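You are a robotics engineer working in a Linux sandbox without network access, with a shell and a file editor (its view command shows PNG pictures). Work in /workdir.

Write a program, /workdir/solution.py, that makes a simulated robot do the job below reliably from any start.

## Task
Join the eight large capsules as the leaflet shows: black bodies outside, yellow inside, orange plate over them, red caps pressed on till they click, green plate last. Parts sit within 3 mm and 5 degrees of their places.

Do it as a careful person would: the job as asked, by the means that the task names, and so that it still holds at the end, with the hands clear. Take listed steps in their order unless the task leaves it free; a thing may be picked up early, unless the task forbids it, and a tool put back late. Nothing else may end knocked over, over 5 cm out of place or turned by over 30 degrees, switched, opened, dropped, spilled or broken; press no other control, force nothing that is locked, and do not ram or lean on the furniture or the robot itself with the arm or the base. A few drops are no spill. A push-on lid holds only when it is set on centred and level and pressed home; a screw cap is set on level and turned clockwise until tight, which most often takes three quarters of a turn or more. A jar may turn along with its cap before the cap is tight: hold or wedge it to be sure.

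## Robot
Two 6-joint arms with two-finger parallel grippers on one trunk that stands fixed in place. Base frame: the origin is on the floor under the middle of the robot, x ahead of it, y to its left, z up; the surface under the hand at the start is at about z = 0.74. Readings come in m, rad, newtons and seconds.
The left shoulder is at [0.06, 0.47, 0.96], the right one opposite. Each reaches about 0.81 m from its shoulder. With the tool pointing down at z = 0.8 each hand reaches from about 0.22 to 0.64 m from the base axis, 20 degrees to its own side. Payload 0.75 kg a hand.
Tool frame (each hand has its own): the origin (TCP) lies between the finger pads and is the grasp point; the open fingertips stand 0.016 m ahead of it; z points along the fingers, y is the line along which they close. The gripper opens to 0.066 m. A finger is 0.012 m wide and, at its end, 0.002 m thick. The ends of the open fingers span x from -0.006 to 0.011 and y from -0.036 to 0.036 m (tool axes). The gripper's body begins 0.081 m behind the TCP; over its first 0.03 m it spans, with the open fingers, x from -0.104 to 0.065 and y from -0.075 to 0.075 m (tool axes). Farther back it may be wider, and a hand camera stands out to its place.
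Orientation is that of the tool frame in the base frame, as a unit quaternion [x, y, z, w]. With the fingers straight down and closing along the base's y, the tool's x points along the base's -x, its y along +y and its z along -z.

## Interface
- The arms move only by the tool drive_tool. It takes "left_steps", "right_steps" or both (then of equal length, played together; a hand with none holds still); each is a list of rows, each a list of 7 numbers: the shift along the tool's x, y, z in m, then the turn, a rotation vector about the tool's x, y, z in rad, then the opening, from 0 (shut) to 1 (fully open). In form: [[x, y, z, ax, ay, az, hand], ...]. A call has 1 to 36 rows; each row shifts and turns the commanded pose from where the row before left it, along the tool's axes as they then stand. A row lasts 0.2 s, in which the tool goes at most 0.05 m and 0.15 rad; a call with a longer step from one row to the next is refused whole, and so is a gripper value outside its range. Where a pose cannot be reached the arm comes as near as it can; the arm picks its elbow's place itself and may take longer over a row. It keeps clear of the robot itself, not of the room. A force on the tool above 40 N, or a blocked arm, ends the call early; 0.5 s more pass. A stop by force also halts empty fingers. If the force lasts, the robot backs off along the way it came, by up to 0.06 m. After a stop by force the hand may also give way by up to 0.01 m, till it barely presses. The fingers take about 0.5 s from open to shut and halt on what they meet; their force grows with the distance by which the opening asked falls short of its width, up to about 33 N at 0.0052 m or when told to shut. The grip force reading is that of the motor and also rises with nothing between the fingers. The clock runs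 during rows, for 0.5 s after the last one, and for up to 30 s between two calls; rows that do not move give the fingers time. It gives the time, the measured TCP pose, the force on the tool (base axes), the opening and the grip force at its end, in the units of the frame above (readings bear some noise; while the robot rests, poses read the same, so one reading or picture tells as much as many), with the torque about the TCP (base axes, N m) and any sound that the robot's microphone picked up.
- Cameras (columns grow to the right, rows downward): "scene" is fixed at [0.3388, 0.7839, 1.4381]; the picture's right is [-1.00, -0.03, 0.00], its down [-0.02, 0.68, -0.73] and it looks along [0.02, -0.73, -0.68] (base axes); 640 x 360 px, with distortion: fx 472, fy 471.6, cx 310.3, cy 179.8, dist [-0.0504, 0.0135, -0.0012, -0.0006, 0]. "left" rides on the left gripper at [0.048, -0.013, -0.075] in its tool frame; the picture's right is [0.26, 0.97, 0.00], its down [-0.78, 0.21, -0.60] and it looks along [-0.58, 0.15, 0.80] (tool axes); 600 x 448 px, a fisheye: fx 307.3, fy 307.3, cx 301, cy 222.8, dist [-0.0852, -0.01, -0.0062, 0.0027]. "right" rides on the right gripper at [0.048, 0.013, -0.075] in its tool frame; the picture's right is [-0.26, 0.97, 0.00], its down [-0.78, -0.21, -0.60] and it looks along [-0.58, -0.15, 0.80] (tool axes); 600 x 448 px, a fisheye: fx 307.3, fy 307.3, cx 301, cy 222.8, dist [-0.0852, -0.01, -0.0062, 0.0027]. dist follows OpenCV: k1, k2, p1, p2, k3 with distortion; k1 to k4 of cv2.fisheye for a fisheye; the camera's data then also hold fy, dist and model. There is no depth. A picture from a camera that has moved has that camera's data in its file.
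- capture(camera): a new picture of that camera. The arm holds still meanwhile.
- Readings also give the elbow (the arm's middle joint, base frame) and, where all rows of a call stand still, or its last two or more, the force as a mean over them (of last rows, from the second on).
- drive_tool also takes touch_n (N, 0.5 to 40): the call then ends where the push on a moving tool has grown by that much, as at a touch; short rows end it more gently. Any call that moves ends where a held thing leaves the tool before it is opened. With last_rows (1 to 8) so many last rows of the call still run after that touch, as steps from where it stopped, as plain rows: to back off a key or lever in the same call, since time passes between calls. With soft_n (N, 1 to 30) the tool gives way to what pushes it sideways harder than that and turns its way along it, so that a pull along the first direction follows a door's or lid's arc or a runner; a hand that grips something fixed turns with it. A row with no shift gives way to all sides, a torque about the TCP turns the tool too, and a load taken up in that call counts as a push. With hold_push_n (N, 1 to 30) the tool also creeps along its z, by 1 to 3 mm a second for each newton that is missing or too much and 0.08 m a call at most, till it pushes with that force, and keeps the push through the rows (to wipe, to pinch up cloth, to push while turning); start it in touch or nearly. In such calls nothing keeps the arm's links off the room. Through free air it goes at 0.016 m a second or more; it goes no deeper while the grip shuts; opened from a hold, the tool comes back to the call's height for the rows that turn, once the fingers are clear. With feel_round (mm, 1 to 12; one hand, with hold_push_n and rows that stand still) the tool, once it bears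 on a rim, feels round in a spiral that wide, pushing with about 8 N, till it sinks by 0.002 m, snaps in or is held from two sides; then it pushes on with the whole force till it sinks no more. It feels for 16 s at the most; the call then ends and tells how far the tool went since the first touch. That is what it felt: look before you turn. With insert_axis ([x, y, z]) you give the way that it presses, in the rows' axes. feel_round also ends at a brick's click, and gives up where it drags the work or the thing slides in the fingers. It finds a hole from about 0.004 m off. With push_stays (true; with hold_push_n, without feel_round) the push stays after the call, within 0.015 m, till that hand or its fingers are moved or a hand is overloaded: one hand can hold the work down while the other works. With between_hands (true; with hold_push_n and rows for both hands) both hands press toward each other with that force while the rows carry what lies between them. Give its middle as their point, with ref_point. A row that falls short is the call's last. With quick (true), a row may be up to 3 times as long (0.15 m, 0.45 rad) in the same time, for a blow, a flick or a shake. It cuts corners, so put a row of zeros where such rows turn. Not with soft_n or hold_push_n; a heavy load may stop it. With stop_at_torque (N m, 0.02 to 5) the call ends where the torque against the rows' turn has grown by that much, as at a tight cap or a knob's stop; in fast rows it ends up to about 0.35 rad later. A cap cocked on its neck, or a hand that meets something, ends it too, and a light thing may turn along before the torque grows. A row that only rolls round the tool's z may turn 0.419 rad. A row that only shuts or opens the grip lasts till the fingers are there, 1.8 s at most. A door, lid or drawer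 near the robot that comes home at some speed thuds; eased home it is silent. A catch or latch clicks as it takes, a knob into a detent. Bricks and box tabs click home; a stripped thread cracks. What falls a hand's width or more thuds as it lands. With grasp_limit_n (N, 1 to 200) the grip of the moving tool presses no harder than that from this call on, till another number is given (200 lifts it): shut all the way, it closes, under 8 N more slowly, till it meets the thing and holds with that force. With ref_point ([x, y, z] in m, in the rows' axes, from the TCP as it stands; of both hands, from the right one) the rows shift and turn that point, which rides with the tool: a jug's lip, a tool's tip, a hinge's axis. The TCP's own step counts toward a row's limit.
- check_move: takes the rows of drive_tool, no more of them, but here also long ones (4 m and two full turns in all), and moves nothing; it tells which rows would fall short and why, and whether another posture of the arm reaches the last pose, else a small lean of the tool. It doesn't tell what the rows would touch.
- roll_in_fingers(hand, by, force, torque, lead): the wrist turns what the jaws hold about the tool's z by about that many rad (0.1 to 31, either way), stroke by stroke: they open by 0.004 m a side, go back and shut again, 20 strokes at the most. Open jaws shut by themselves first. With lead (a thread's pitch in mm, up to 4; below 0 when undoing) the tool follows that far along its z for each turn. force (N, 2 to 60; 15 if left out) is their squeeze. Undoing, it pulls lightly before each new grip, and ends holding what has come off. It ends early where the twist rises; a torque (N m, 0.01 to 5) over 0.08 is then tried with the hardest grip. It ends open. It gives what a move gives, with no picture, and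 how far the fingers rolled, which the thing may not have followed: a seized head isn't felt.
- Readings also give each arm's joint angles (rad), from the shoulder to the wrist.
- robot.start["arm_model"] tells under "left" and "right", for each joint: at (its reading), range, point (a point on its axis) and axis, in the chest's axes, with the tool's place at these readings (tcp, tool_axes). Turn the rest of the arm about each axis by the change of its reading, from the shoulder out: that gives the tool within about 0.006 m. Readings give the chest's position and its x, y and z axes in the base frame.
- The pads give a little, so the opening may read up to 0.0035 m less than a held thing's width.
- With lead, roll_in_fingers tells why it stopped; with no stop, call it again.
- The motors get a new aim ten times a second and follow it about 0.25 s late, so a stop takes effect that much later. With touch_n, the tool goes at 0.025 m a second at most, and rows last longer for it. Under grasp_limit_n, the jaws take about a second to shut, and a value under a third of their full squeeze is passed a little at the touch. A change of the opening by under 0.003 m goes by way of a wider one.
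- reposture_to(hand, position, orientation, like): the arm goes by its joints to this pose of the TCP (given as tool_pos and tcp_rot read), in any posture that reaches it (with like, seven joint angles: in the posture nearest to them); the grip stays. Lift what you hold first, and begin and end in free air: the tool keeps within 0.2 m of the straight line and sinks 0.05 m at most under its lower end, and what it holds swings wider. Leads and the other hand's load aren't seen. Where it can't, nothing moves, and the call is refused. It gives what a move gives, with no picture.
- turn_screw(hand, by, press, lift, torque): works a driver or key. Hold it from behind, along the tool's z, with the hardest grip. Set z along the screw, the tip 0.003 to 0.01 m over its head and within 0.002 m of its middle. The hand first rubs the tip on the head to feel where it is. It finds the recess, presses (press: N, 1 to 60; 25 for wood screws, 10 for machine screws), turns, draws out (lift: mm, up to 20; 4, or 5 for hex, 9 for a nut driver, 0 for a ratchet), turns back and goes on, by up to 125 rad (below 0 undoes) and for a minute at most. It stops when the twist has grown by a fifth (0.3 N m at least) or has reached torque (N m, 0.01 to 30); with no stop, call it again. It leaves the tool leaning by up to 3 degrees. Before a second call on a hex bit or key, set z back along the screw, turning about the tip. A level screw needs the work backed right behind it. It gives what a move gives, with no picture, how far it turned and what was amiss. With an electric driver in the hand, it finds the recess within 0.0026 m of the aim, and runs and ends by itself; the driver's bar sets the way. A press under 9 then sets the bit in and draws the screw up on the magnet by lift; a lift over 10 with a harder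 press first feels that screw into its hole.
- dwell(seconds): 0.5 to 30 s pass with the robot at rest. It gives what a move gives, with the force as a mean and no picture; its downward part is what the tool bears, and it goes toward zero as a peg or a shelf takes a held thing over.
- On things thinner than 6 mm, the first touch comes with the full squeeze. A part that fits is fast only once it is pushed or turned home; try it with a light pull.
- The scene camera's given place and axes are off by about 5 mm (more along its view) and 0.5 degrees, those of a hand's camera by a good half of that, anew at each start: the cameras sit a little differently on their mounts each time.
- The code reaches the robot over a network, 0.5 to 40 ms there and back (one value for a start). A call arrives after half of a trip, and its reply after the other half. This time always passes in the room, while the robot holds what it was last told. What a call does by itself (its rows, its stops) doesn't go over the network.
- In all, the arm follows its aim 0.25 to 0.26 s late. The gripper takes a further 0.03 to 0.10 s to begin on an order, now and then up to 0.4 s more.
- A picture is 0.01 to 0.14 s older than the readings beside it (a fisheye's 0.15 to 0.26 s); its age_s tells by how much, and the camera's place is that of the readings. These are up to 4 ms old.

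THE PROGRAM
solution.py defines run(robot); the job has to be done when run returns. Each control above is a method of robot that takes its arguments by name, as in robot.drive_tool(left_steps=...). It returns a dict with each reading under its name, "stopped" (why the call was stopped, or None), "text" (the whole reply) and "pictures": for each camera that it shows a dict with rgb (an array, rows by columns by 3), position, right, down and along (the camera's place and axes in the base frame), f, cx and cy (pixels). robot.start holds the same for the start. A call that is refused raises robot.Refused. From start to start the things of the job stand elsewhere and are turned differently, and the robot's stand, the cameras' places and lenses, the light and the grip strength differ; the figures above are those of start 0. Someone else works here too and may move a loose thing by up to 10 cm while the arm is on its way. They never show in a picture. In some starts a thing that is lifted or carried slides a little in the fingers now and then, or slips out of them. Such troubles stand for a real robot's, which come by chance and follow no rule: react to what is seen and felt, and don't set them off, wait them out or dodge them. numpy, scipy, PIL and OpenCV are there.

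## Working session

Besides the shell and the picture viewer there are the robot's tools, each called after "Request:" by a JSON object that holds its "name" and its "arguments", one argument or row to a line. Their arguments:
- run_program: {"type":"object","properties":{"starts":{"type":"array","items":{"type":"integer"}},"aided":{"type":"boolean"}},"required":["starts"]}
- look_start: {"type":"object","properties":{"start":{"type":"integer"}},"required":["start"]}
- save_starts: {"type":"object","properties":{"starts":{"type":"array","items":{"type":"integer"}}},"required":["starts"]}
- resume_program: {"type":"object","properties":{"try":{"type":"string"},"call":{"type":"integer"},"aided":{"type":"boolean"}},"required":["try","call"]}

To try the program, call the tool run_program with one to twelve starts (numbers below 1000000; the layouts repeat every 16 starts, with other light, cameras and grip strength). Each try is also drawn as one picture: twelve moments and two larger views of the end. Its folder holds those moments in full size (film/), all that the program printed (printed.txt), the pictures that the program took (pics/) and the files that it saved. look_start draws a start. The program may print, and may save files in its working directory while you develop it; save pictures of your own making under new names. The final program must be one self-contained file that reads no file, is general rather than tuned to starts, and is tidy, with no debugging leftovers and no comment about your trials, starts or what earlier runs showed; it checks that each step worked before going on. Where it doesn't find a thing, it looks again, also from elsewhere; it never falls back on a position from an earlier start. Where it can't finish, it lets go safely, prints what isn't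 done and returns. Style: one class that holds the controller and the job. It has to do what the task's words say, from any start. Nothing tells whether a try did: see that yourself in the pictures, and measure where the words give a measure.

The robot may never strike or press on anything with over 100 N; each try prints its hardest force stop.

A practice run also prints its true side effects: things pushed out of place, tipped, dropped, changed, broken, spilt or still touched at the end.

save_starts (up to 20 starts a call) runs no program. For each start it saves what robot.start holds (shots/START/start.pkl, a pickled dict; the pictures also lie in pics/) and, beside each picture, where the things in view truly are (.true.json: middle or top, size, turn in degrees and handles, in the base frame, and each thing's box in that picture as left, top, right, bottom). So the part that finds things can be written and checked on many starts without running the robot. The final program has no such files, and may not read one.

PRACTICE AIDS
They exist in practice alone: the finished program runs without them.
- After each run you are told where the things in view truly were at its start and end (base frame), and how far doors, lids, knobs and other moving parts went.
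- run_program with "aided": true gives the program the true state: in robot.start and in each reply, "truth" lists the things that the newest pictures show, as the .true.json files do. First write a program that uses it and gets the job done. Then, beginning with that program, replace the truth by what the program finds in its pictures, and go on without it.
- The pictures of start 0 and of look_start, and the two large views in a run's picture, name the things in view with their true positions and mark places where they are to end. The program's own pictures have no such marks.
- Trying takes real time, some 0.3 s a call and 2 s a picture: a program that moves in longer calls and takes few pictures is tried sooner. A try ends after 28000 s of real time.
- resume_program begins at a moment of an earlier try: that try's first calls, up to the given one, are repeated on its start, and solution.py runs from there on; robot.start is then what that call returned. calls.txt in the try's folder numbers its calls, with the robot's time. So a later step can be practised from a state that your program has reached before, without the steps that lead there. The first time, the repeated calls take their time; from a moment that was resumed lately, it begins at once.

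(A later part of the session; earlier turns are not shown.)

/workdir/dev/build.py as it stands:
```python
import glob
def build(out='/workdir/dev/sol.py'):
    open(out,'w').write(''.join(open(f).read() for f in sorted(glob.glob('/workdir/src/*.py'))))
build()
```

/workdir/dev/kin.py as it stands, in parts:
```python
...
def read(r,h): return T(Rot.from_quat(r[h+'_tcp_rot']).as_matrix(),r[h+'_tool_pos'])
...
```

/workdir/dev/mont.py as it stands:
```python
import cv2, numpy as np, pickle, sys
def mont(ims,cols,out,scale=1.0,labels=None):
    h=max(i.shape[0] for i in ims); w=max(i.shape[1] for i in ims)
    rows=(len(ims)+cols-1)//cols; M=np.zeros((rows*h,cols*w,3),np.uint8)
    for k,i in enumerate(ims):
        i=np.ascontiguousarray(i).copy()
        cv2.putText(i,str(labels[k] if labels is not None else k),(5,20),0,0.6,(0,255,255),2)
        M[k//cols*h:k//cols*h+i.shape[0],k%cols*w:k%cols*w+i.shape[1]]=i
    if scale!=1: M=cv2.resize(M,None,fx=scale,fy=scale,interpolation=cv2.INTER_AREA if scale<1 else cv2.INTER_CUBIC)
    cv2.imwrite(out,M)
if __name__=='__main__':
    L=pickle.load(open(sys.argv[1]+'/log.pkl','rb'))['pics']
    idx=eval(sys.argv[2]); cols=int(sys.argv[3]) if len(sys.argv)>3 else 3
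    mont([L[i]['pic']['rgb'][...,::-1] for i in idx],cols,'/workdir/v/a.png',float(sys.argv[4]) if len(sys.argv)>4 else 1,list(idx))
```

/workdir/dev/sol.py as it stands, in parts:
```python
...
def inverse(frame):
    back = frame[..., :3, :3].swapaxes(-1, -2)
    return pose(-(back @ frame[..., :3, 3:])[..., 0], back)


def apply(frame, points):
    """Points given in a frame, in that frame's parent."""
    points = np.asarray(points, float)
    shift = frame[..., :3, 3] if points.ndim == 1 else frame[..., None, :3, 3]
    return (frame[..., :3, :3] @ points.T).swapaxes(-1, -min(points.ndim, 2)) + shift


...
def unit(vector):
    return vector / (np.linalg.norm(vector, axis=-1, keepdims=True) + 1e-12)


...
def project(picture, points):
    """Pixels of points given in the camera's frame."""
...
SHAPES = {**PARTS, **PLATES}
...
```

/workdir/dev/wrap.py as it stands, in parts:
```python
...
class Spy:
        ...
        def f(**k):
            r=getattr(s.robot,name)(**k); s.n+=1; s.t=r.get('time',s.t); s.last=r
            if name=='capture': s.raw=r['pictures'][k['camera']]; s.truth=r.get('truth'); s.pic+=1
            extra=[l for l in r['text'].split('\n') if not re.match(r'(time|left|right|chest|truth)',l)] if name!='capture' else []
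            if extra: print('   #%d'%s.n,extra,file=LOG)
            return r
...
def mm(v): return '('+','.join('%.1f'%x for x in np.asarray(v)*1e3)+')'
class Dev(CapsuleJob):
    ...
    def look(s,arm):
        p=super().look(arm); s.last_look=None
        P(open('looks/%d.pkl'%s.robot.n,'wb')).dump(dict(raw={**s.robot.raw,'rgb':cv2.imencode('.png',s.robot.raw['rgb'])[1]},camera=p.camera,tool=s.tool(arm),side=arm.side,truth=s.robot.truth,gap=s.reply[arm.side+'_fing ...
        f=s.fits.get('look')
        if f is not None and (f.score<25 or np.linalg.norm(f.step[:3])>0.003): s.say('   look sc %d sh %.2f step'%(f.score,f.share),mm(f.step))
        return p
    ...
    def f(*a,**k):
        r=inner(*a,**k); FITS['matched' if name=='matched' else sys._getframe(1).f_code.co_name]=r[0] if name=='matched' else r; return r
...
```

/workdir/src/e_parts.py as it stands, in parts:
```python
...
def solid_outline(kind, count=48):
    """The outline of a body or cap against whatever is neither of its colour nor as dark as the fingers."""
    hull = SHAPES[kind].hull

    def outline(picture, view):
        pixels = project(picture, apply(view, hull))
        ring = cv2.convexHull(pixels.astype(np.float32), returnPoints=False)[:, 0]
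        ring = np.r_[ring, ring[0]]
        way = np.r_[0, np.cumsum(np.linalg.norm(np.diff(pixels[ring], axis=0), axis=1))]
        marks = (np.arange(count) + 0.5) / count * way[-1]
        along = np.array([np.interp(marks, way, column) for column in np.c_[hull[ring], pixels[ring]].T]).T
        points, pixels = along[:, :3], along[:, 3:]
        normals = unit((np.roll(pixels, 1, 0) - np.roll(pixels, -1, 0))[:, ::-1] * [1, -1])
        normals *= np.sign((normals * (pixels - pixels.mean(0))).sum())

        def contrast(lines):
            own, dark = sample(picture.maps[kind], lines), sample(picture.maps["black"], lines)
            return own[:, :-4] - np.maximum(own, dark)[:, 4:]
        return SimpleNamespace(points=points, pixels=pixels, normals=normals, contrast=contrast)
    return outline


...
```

View /workdir/v/a.png

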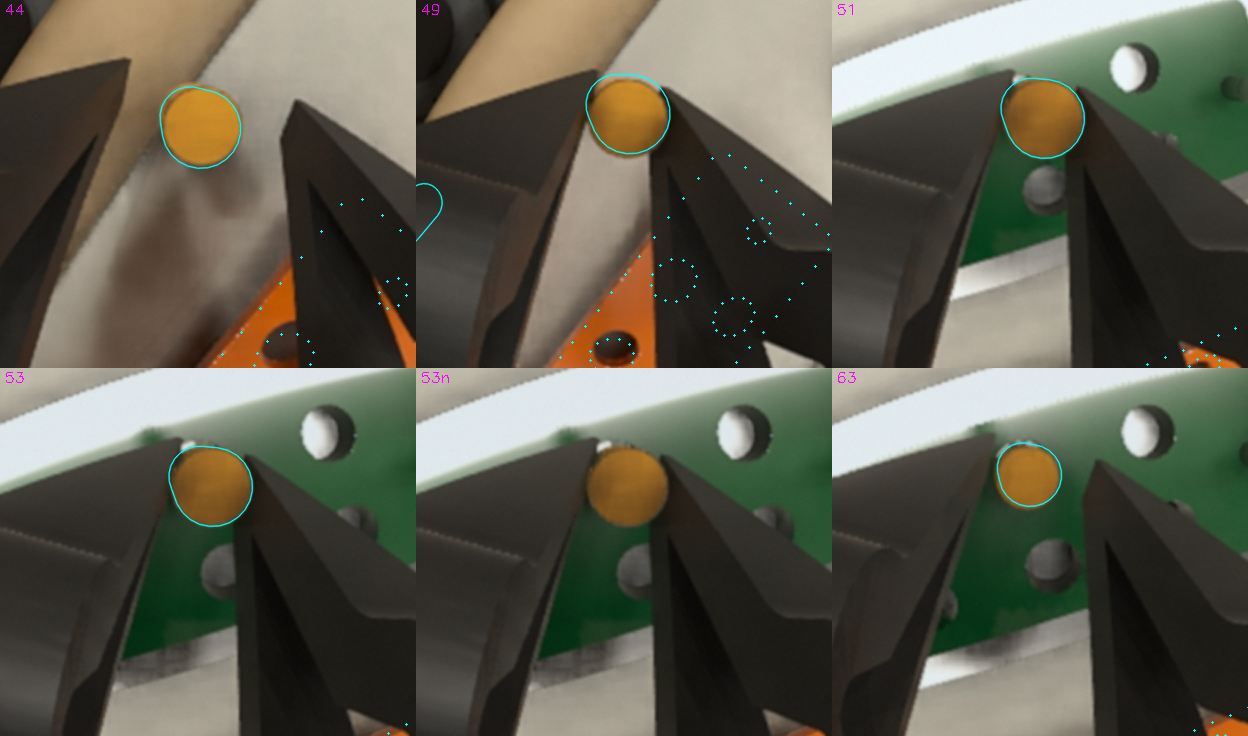

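```bash
cd /workdir && python - <<'E'
p='src/e_parts.py'; s=open(p).read()
a='''    hull = SHAPES[kind].hull

    def outline(picture, view):
        pixels = project(picture, apply(view, hull))
'''
b='''    shape = SHAPES[kind]

    def outline(picture, view):
        facing = (unit(inverse(view)[:3, 3] - shape.hull) * shape.normals).sum(1)
        hull = shape.hull[np.isin(shape.hull[:, 2], shape.hull[facing > 0.3, 2])]
        pixels = project(picture, apply(view, hull))
'''
assert a in s; s=s.replace(a,b); open(p,'w').write(s)
p='dev/wrap.py'; s=open(p).read()
s=s.replace("f.share),mm(f.step))","f.share),mm(f.step[:3]))").replace("if f is not None and (f.score<25 or np.linalg.norm(f.step[:3])>0.003)","if f is not None and s.robot.n>40 and (f.score<15 or np.linalg.norm(f.step[:3])>0.003)")
open(p,'w').write(s)
E
python dev/build.py
```

```text
(no output)
```

Request:
{"name": "resume_program", "arguments": {
  "try": "020_start0",
  "call": 124,
  "aided": true
}}

```text
start 0: the program ran to its end; ended at 1074 s after 560 calls; force stops 0; side effects: none; picture: runs/021_start0/film.png
truly, at the start (base frame, m): large charcoal capsule body middle [0.464, 0.371, 0.757], turned 73.0 degrees; large turmeric capsule body middle [0.247, 0.027, 0.757], turned -11.0 degrees; large turmeric capsule body middle [0.278, 0.096, 0.769], turned -41.0 degrees; large charcoal capsule body middle [0.501, 0.209, 0.769], turned -117.0 degrees; large charcoal capsule body middle [0.338, 0.333, 0.757], turned 119.0 degrees; large turmeric capsule body middle [0.258, 0.229, 0.757], turned 29.0 degrees; large turmeric capsule body middle [0.518, 0.335, 0.757], turned 127.0 degrees; large charcoal capsule body middle [0.548, 0.153, 0.769], turned -35.0 degrees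; large middle plate middle [0.345, 0.01, 0.767], turned -90.0 degrees; large capping plate middle [0.56, -0.203, 0.77], turned -90.0 degrees; large red cap middle [0.626, -0.261, 0.75], turned 163.0 degrees; large red cap middle [0.421, -0.246, 0.762], turned 117.0 degrees; large red cap middle [0.404, -0.192, 0.762], turned 146.0 degrees; large red cap middle [0.58, 0.057, 0.762], turned 12.0 degrees; large red cap middle [0.568, 0.016, 0.762], turned -108.0 degrees; large red cap middle [0.571, 0.092, 0.762], turned -118.0 degrees
truly, at the end (base frame, m): large charcoal capsule body middle [0.456, 0.064, 0.781], turned -79.0 degrees; large turmeric capsule body middle [0.457, 0.029, 0.781], turned -48.0 degrees; large middle plate middle [0.47, 0.01, 0.781], turned -90.0 degrees; large capping plate middle [0.47, 0.01, 0.79], turned -90.0 degrees; large red cap middle [0.456, 0.029, 0.795], turned -172.0 degrees; large red cap middle [0.456, -0.007, 0.795], turned -37.0 degrees; large red cap middle [0.456, -0.043, 0.795], turned -49.0 degrees; large red cap middle [0.456, 0.064, 0.795], turned -152.0 degrees; large red cap middle [0.485, 0.028, 0.795], turned 106.0 degrees; large red cap middle [0.484, -0.007, 0.795], turned -73.0 degrees; large red cap middle [0.484, 0.064, 0.795], turned -66.0 degrees; large red cap middle [0.484, -0.044, 0.795], turned -60.0 degrees; cloth tray middle [0.375, -0.825, 0.762], turned -90.0 degrees
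setback: the red part has moved
done
```

```bash
cd /workdir && grep -v "confirm\|route\|inspect" runs/021_start0/dev.log | cut -c1-130 | awk 'NR>22' | head -150
```

```text
 205   332   hold gap 12.8 sc 13 sh 0.29 chg (0.4,0.0,-0.2) [-0.  -0.2 -0. ] true-est(-0.4,0.1,0.0) tilt 1/0
 207   334   hold gap 12.8 sc 15 sh 0.32 chg (0.1,-0.0,-0.2) [-0.  -0.1 -0. ] true-est(-1.3,0.5,-0.9) tilt 1/0
 210   338   settle n 3 (0.6,-0.2,0.2)
 216   345   lower left 0.8 xy (0.9,-0.4) F [7.8, -6.1, -3.3] clicks 0
 220   349   is_seated True sc 1.23 true-est(-1.0,1.0,0.0) tilt 0/0
 220   349   seated true-est(-1.0,1.0,0.0) tilt 0/0
 220   349 STEP 6 black
 226   363    look sc 14 sh 0.53 step (-0.0,0.0,0.1)
 226   363   settle n 0 (-0.8,-0.6,1.4)
 230   368   hold gap 13.0 sc 22 sh 0.47 chg (0.4,-0.1,-0.3) [-0.  0. -0.] true-est(-0.5,-0.3,0.4) tilt 0/0
 233   376   hold gap 13.0 sc 20 sh 0.42 chg (-0.1,0.0,0.0) [0. 0. 0.] true-est(-0.1,1.1,-1.6) tilt 1/1
 235   378   hold gap 13.0 sc 14 sh 0.31 chg (-0.0,0.0,0.1) [ 0. -0.  0.] true-est(-0.6,0.5,-0.7) tilt 1/1
 239   383   settle n 4 (-0.2,0.5,-0.1)
 245   391   lower left 2.5 xy (-0.5,-0.1) F [-2.2, 5.0, -2.4] clicks 0
 249   394   is_seated True sc 1.10 true-est(0.0,0.0,0.0) tilt 0/0
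 249   394   seated true-est(0.0,0.0,0.0) tilt 0/0
 249   394 STEP 7 black
 257   408   settle n 2 (-1.1,-0.3,0.6)
 261   412   hold gap 12.9 sc 25 sh 0.53 chg (-0.2,-0.0,-0.0) [-0.  0. -0.] true-est(0.1,-0.3,-0.1) tilt 1/0
 264   421   hold gap 12.5 sc 15 sh 0.33 chg (0.0,-0.1,0.1) [-0.  0. -0.] true-est(-0.4,0.9,-0.5) tilt 2/0
 266   422   hold gap 12.5 sc 19 sh 0.41 chg (-0.0,-0.0,0.2) [-0.  0. -0.] true-est(-0.9,0.5,-0.4) tilt 2/0
 268   425   settle n 2 (-0.2,-0.3,-0.0)
 274   432   lower left 0.2 xy (1.4,-0.5) F [-3.1, 4.6, 3.2] clicks 0
 278   436   is_seated True sc 1.08 true-est(0.0,1.0,0.0) tilt 0/0
 278   436   seated true-est(0.0,1.0,0.0) tilt 0/0
 278   436 STEP 8 orange
 280   439   is_seated False sc 0.00 true-est(0.0,1.0,0.0) tilt 0/0
 289   459   settle n 2 (0.8,0.2,-0.8)
 293   464   settle n 2 (0.9,0.2,-0.9)
 297   468   hold gap 56.9 sc 51 sh 0.39 chg (0.2,0.1,0.2) [0.2 0.1 0. ] true-est(0.1,-0.0,0.5) tilt 1/0
 299   471   hold gap 56.9 sc 59 sh 0.45 chg (0.0,-0.0,-0.2) [0.2 0.1 0. ] true-est(-0.6,0.4,0.6) tilt 0/0
 301   473   hold gap 56.9 sc 54 sh 0.41 chg (0.0,0.0,-0.0) [ 0.1 -0.   0. ] true-est(-0.3,0.1,0.2) tilt 0/0
 310   485   settle n 9 (0.8,-0.6,-0.3)
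 321   498   lower left 2.5 xy (0.1,-0.8) F [3.7, -3.5, 7.4] clicks 0
 325   502   is_seated True sc 43 sh 0.30 true-est(0.0,0.0,0.0) tilt 0/0
 325   502   seated true-est(0.0,0.0,0.0) tilt 0/0
 325   502 STEP 9 red
 332   520    look sc 2 sh 0.07 step (0.2,-0.0,-0.1)
 334   522   settle n 2 (-0.5,0.7,0.2)
 338   526   hold gap 15.6 sc 12 sh 0.26 chg (-0.3,-0.1,-0.8) [-0.   0.1 -0. ] true-est(-0.2,0.1,3.9) tilt 3/0
 342   543   hold gap 15.5 sc 18 sh 0.39 chg (0.3,-0.1,-0.6) [-0.  0. -0.] true-est(85.6,61.9,-58.0) tilt 0/0
 344   545   hold gap 15.5 sc 20 sh 0.43 chg (0.2,-0.0,-0.4) [ 0. -0.  0.] true-est(81.1,57.0,-54.9) tilt 0/0
 349   551   settle n 5 (-0.3,0.4,0.4)
 354   558   lower left 11.6 xy (2.9,2.9) F [-1.2, 0.2, 9.4] clicks 0
 356   560   hold gap 15.5 sc 19 sh 0.40 chg (0.1,-0.0,-0.2) [ 0. -0.  0.] true-est(81.1,56.0,-50.7) tilt 0/0
 358   561   hold gap 15.5 sc 20 sh 0.43 chg (0.1,-0.0,-0.2) [-0. -0. -0.] true-est(84.7,59.8,-50.4) tilt 0/0
 366   572   settle n 8 (0.5,0.4,-0.7)
   #375 ['heard: snap']
 375   584   lower left -1.8 xy (1.5,0.2) F [-5.1, -8.8, 4.8] clicks 1
 379   588   is_seated True sc 0.81 true-est(84.0,60.0,-32.5) tilt 0/0
 379   588   seated true-est(84.0,60.0,-32.5) tilt 0/0
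 379   588 STEP 10 red
 386   607    look sc 1 sh 0.02 step (-0.0,-0.0,0.0)
 388   610   settle n 2 (-1.2,-0.3,-0.2)
 392   614   hold gap 15.5 sc 22 sh 0.47 chg (-1.1,0.1,-0.3) [0. 0. 0.] true-est(0.1,0.4,1.3) tilt 1/0
 395   626   hold gap 15.5 sc 16 sh 0.35 chg (-0.0,-0.0,0.2) [-0. -0. -0.] true-est(-0.3,-0.2,1.2) tilt 1/0
 397   628   hold gap 15.5 sc 15 sh 0.33 chg (-0.1,0.1,0.1) [ 0. -0.  0.] true-est(-1.0,0.1,1.6) tilt 0/0
 402   634   settle n 5 (-0.2,0.2,-0.1)
   #409 ['heard: snap']
 409   642   lower left -1.2 xy (-0.1,0.2) F [-5.9, 8.9, 2.6] clicks 2
 413   646   is_seated True sc 0.82 true-est(0.0,1.0,0.5) tilt 0/0
 413   646   seated true-est(0.0,1.0,0.5) tilt 0/0
 413   646 STEP 11 red
 419   666    look sc 9 sh 0.08 step (-0.0,-0.0,0.2)
 421   668    look sc 2 sh 0.08 step (-0.0,-0.0,0.0)
 425   674   settle n 4 (0.4,-0.2,1.5)
 429   678   hold gap 15.8 sc 21 sh 0.46 chg (0.6,0.1,0.4) [ 0. -0.  0.] true-est(-0.1,1.0,1.6) tilt 0/0
 432   692   hold gap 15.8 sc 20 sh 0.44 chg (-0.2,0.1,0.2) [ 0. -0.  0.] true-est(0.3,-0.5,1.8) tilt 0/0
 434   694   hold gap 15.8 sc 24 sh 0.52 chg (-0.0,0.1,0.1) [ 0. -0.  0.] true-est(0.6,-0.7,1.2) tilt 0/0
 435   695   settle n 1 (-0.5,0.4,-1.4)
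 439   701   lower left 11.2 xy (3.8,-3.1) F [-5.4, 9.6, 8.3] clicks 2
 441   702   hold gap 15.8 sc 25 sh 0.53 chg (0.0,-0.0,-0.0) [-0.  0. -0.] true-est(0.1,0.3,1.2) tilt 1/1
 443   703   hold gap 15.8 sc 21 sh 0.45 chg (-0.0,0.0,0.0) [ 0. -0.  0.] true-est(-0.5,-0.2,1.3) tilt 0/0
 449   711   settle n 6 (-0.0,-0.3,0.1)
   #456 ['heard: snap']
 456   720   lower left -1.2 xy (0.9,-1.3) F [-0.6, 1.5, 2.8] clicks 3
 460   723   is_seated True sc 0.82 true-est(1.0,-1.0,0.5) tilt 0/0
 460   723   seated true-est(1.0,-1.0,0.5) tilt 0/0
 460   723 STEP 12 red
 467   739    look sc 1 sh 0.08 step (-0.1,-0.1,-0.0)
 471   744   settle n 4 (0.1,0.5,0.6)
 475   749   hold gap 15.8 sc 14 sh 0.30 chg (0.2,-0.0,0.6) [0. 0. 0.] true-est(-88.0,-64.5,-12.6) tilt 0/0
 478   761   hold gap 15.8 sc 13 sh 0.27 chg (-0.1,0.0,0.2) [0. 0. 0.] true-est(2.4,-37.8,-24.4) tilt 0/0
 480   762   hold gap 15.8 sc 13 sh 0.28 chg (-0.1,0.0,0.2) [0. 0. 0.] true-est(2.4,-36.5,-17.6) tilt 0/0
 484   768   settle n 4 (0.2,-0.2,0.6)
 489   774   lower left 12.2 xy (2.8,-3.5) F [-1.3, 0.4, 10.1] clicks 3
 491   776   hold gap 15.8 sc 12 sh 0.26 chg (-0.2,-0.0,0.2) [-0.  0. -0.] true-est(-2.2,-33.2,-17.6) tilt 0/1
 493   777   hold gap 15.8 sc 14 sh 0.31 chg (0.0,0.1,0.1) [0. 0. 0.] true-est(1.6,-37.3,-18.1) tilt 0/0
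 494   778   settle n 1 (-0.1,0.2,0.2)
   #501 ['heard: snap']
 501   788   lower left -1.5 xy (-0.2,-0.3) F [-1.3, 3.1, 4.5] clicks 4
 505   792   is_seated True sc 0.84 true-est(1.0,-37.0,0.5) tilt 0/0
 505   792   seated true-est(1.0,-37.0,0.5) tilt 0/0
 505   792 STEP 13 red
 514   816   settle n 1 (-0.1,0.8,-1.3)
 518   820   hold gap 15.9 sc 14 sh 0.30 chg (-0.4,0.0,0.3) [-0.  0. -0.] true-est(-0.4,-0.7,0.2) tilt 0/0
 521   829   hold gap 15.9 sc 11 sh 0.23 chg (0.3,-0.0,0.1) [-0.  0. -0.] true-est(-0.9,-0.1,0.3) tilt 1/0
 523   831   hold gap 15.9 sc 14 sh 0.31 chg (-0.4,-0.0,0.0) [-0.  0. -0.] true-est(-0.7,0.4,-0.4) tilt 0/0
 527   836   settle n 4 (0.7,-0.1,1.8)
   #533 ['heard: snap']
 533   843   lower left -0.5 xy (1.1,0.5) F [-2.0, -3.0, 5.8] clicks 5
 537   847   is_seated True sc 0.85 true-est(1.0,1.0,0.5) tilt 0/0
 537   847   seated true-est(1.0,1.0,0.5) tilt 0/0
 537   847 STEP 14 red
 544   861   settle n 1 (0.4,0.9,0.8)
 548   865   hold gap 15.6 sc 21 sh 0.45 chg (1.6,-0.2,0.5) [-0. -0. -0.] true-est(-0.3,0.2,1.8) tilt 0/0
 550   871   hold gap 15.6 sc 17 sh 0.37 chg (-0.2,-0.1,0.1) [-0.  0. -0.] true-est(0.1,0.4,2.1) tilt 0/0
 552   873   hold gap 15.6 sc 17 sh 0.36 chg (-0.1,-0.0,0.3) [-0.  0. -0.] true-est(-0.4,0.8,1.8) tilt 1/0
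 555   877   settle n 3 (0.2,0.6,1.3)
   #562 ['heard: snap']
 562   885   lower left -2.0 xy (0.8,0.3) F [1.1, 1.6, 4.7] clicks 6
 566   889   is_seated True sc 0.85 true-est(1.0,1.0,0.5) tilt 0/0
 566   889   seated true-est(1.0,1.0,0.5) tilt 0/0
 566   889 STEP 15 red
 573   906    look sc 0 sh 0.00 step (0.0,0.0,0.0)
 576   910   settle n 3 (-1.2,0.6,-0.8)
 580   914   hold gap 15.9 sc 14 sh 0.29 chg (0.0,-0.2,-0.2) [-0.  0. -0.] true-est(0.2,0.2,0.5) tilt 1/0
 582   918   hold gap 15.9 sc 17 sh 0.36 chg (0.0,-0.1,-0.0) [-0.  0. -0.] true-est(-0.3,1.5,1.8) tilt 2/0
 584   919   hold gap 15.9 sc 20 sh 0.43 chg (0.1,-0.1,-0.1) [-0. -0. -0.] true-est(-0.0,1.9,2.1) tilt 2/0
 592   930   settle n 8 (-0.1,0.7,-0.9)
   #599 ['heard: snap']
 599   938   lower left -1.8 xy (1.2,0.4) F [-2.5, -2.9, 3.8] clicks 7
 603   942   is_seated True sc 0.83 true-est(1.0,1.0,0.5) tilt 0/0
 603   942   seated true-est(1.0,1.0,0.5) tilt 0/0
 603   942 STEP 16 red
 608   958 SETBACK the red part has moved
 609   959 STEP 16 red
 611   963    look sc 13 sh 0.56 step (0.1,0.3,0.2)
 615   969    look sc 10 sh 0.79 step (0.1,0.0,0.1)
 616   970   settle n 1 (-1.0,0.5,-0.2)
 620   974   hold gap 15.5 sc 11 sh 0.24 chg (-0.4,-0.1,-0.6) [-0.   0.1 -0. ] true-est(-0.2,0.9,-0.2) tilt 0/0
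 623   984   hold gap 15.5 sc 8 sh 0.17 chg (0.0,-0.0,0.1) [-0. -0. -0.] true-est(0.6,0.5,0.1) tilt 0/0
 625   985   hold gap 15.5 sc 13 sh 0.27 chg (0.1,-0.0,-0.0) [-0.   0.1 -0. ] true-est(-0.3,0.3,0.3) tilt 0/0
 628   989   settle n 3 (0.2,-0.5,1.6)
   #635 ['heard: snap']
 635   998   lower left -0.5 xy (0.4,0.9) F [0.6, -0.8, 4.8] clicks 8
 639  1002   is_seated True sc 0.82 true-est(0.0,0.0,0.5) tilt 0/0
 639  1002   seated true-est(0.0,0.0,0.5) tilt 0/0
 639  1002 STEP 17 green
 641  1005   is_seated False sc 0.13 true-est(1.0,1.0,0.5) tilt 0/0
 653  1032   settle n 4 (-1.0,-0.5,0.6)
 655  1034    look sc 5 sh 0.07 step (0.1,0.1,-0.1)
 658  1038   settle n 3 (-1.3,0.4,-0.4)
 662  1042   hold gap 56.9 sc 44 sh 0.33 chg (-0.5,-0.1,-0.5) [ 0.2 -0.2 -0.3] true-est(0.1,-0.6,-1.0) tilt 0/0
 664  1045   hold gap 56.9 sc 42 sh 0.30 chg (-0.1,-0.1,0.2) [ 0.1 -0.1 -0.1] true-est(1.1,0.6,-1.5) tilt 0/0
 666  1046   hold gap 56.9 sc 45 sh 0.33 chg (-0.1,-0.0,0.0) [-0.1  0.1  0. ] true-est(0.6,0.7,-1.2) tilt 0/0
 669  1051   settle n 3 (-0.5,0.2,-1.4)
 678  1062   lower left 1.3 xy (-0.3,0.5) F [-0.2, -0.5, 6.3] clicks 8
 682  1065   is_seated True sc 49 sh 0.34 true-est(0.0,0.0,-0.5) tilt 0/0
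 682  1065   seated true-est(0.0,0.0,-0.5) tilt 0/0
```

View /workdir/runs/021_start0/film.png

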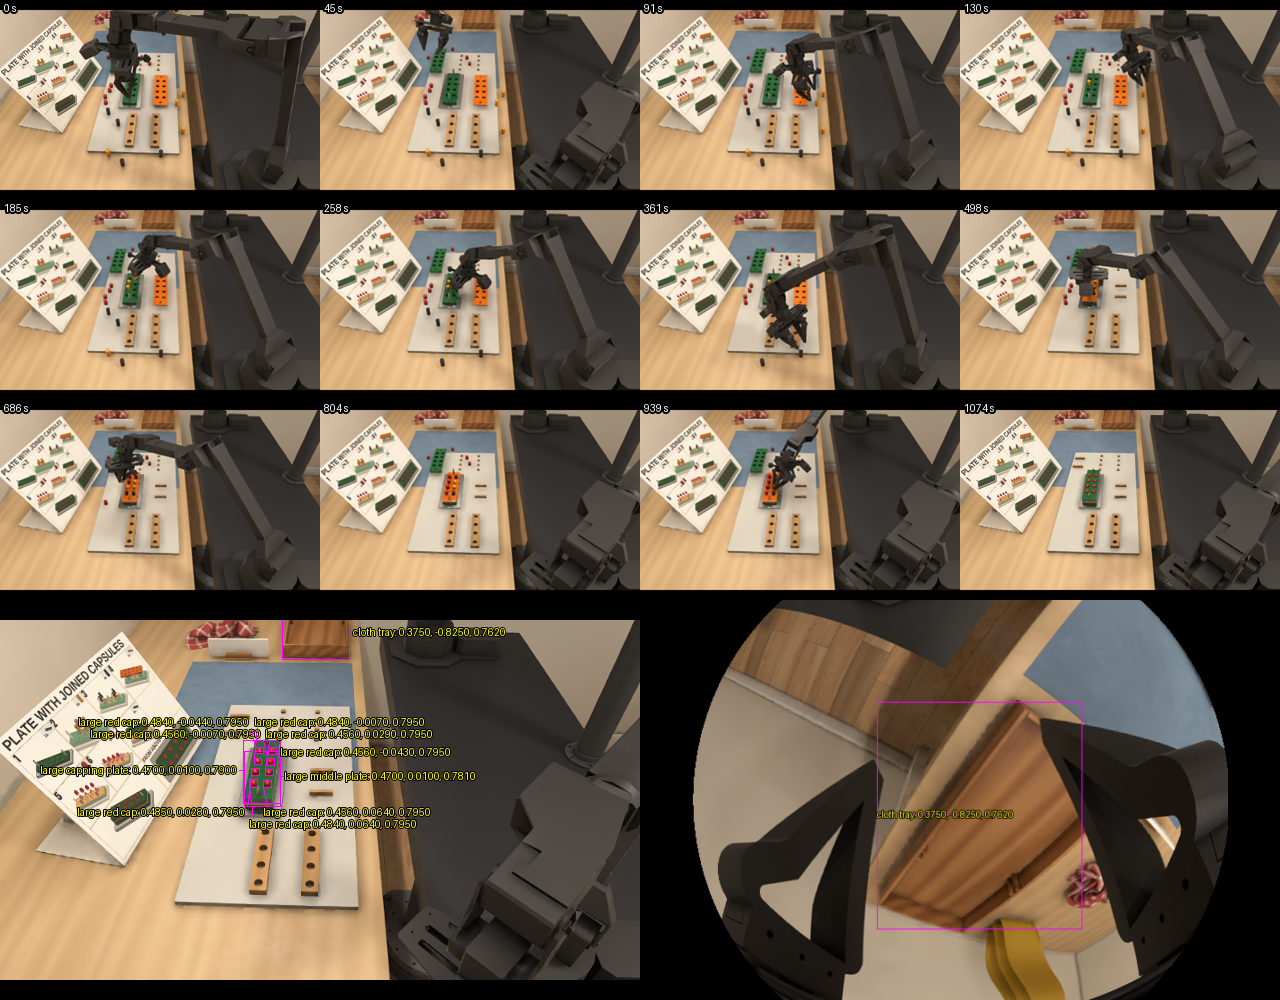

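```bash
cd /workdir && awk '$1>=603 && $1<=616' runs/021_start0/dev.log | cut -c1-130; cd dev; python lk.py 021 280,606,608,611,641,332 3 0.7
```

```text
 603   942   is_seated True sc 0.83 true-est(1.0,1.0,0.5) tilt 0/0
 603   942   seated true-est(1.0,1.0,0.5) tilt 0/0
 603   942 STEP 16 red
 605   946   inspect (35.9,-356.3,750.2) lead 0.27 true-est(0.1,0.3,-0.2) tilt 0/0
 605   946   route right cost 1.3 final pitch -40
 608   958   confirm sc 1.03 moved (0.0,0.0,0.0) true-est(-77.9,-7.7,-0.2) tilt 0/0
 608   958 SETBACK the red part has moved
 609   959 STEP 16 red
 611   963    look sc 13 sh 0.56 step (0.1,0.3,0.2)
 611   963   inspect (-42.1,-364.3,750.2) lead 0.23 true-est(0.1,0.3,-0.2) tilt 0/0
 611   963   route right cost 1.2 final pitch -40
 613   967   confirm sc 0.92 moved (0.2,-0.1,0.0) true-est(-0.1,0.4,-0.2) tilt 0/0
 615   969    look sc 10 sh 0.79 step (0.1,0.0,0.1)
 615   969   confirm sc 0.84 moved (-0.4,-0.4,0.0) true-est(0.3,0.8,-0.2) tilt 0/0
 616   970   settle n 1 (-1.0,0.5,-0.2)Traceback (most recent call last):
  File "/workdir/dev/lk.py", line 24, in <module>
    p,l=load(a[1],c.strip('n')); im=draw(p,l,sc,over='n' not in c)
        ~~~~^^^^^^^^^^^^^^^^^^^
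  File "/workdir/dev/lk.py", line 7, in load
    l=U(open(f'{d}/looks/{call}.pkl','rb')).load(); raw=dict(l['raw']); raw['rgb']=cv2.imdecode(raw['rgb'],1)
        ~~~~^^^^^^^^^^^^^^^^^^^^^^^^^^^^^^
FileNotFoundError: [Errno 2] No such file or directory: '/workdir/runs/021_start0/looks/606.pkl'
```

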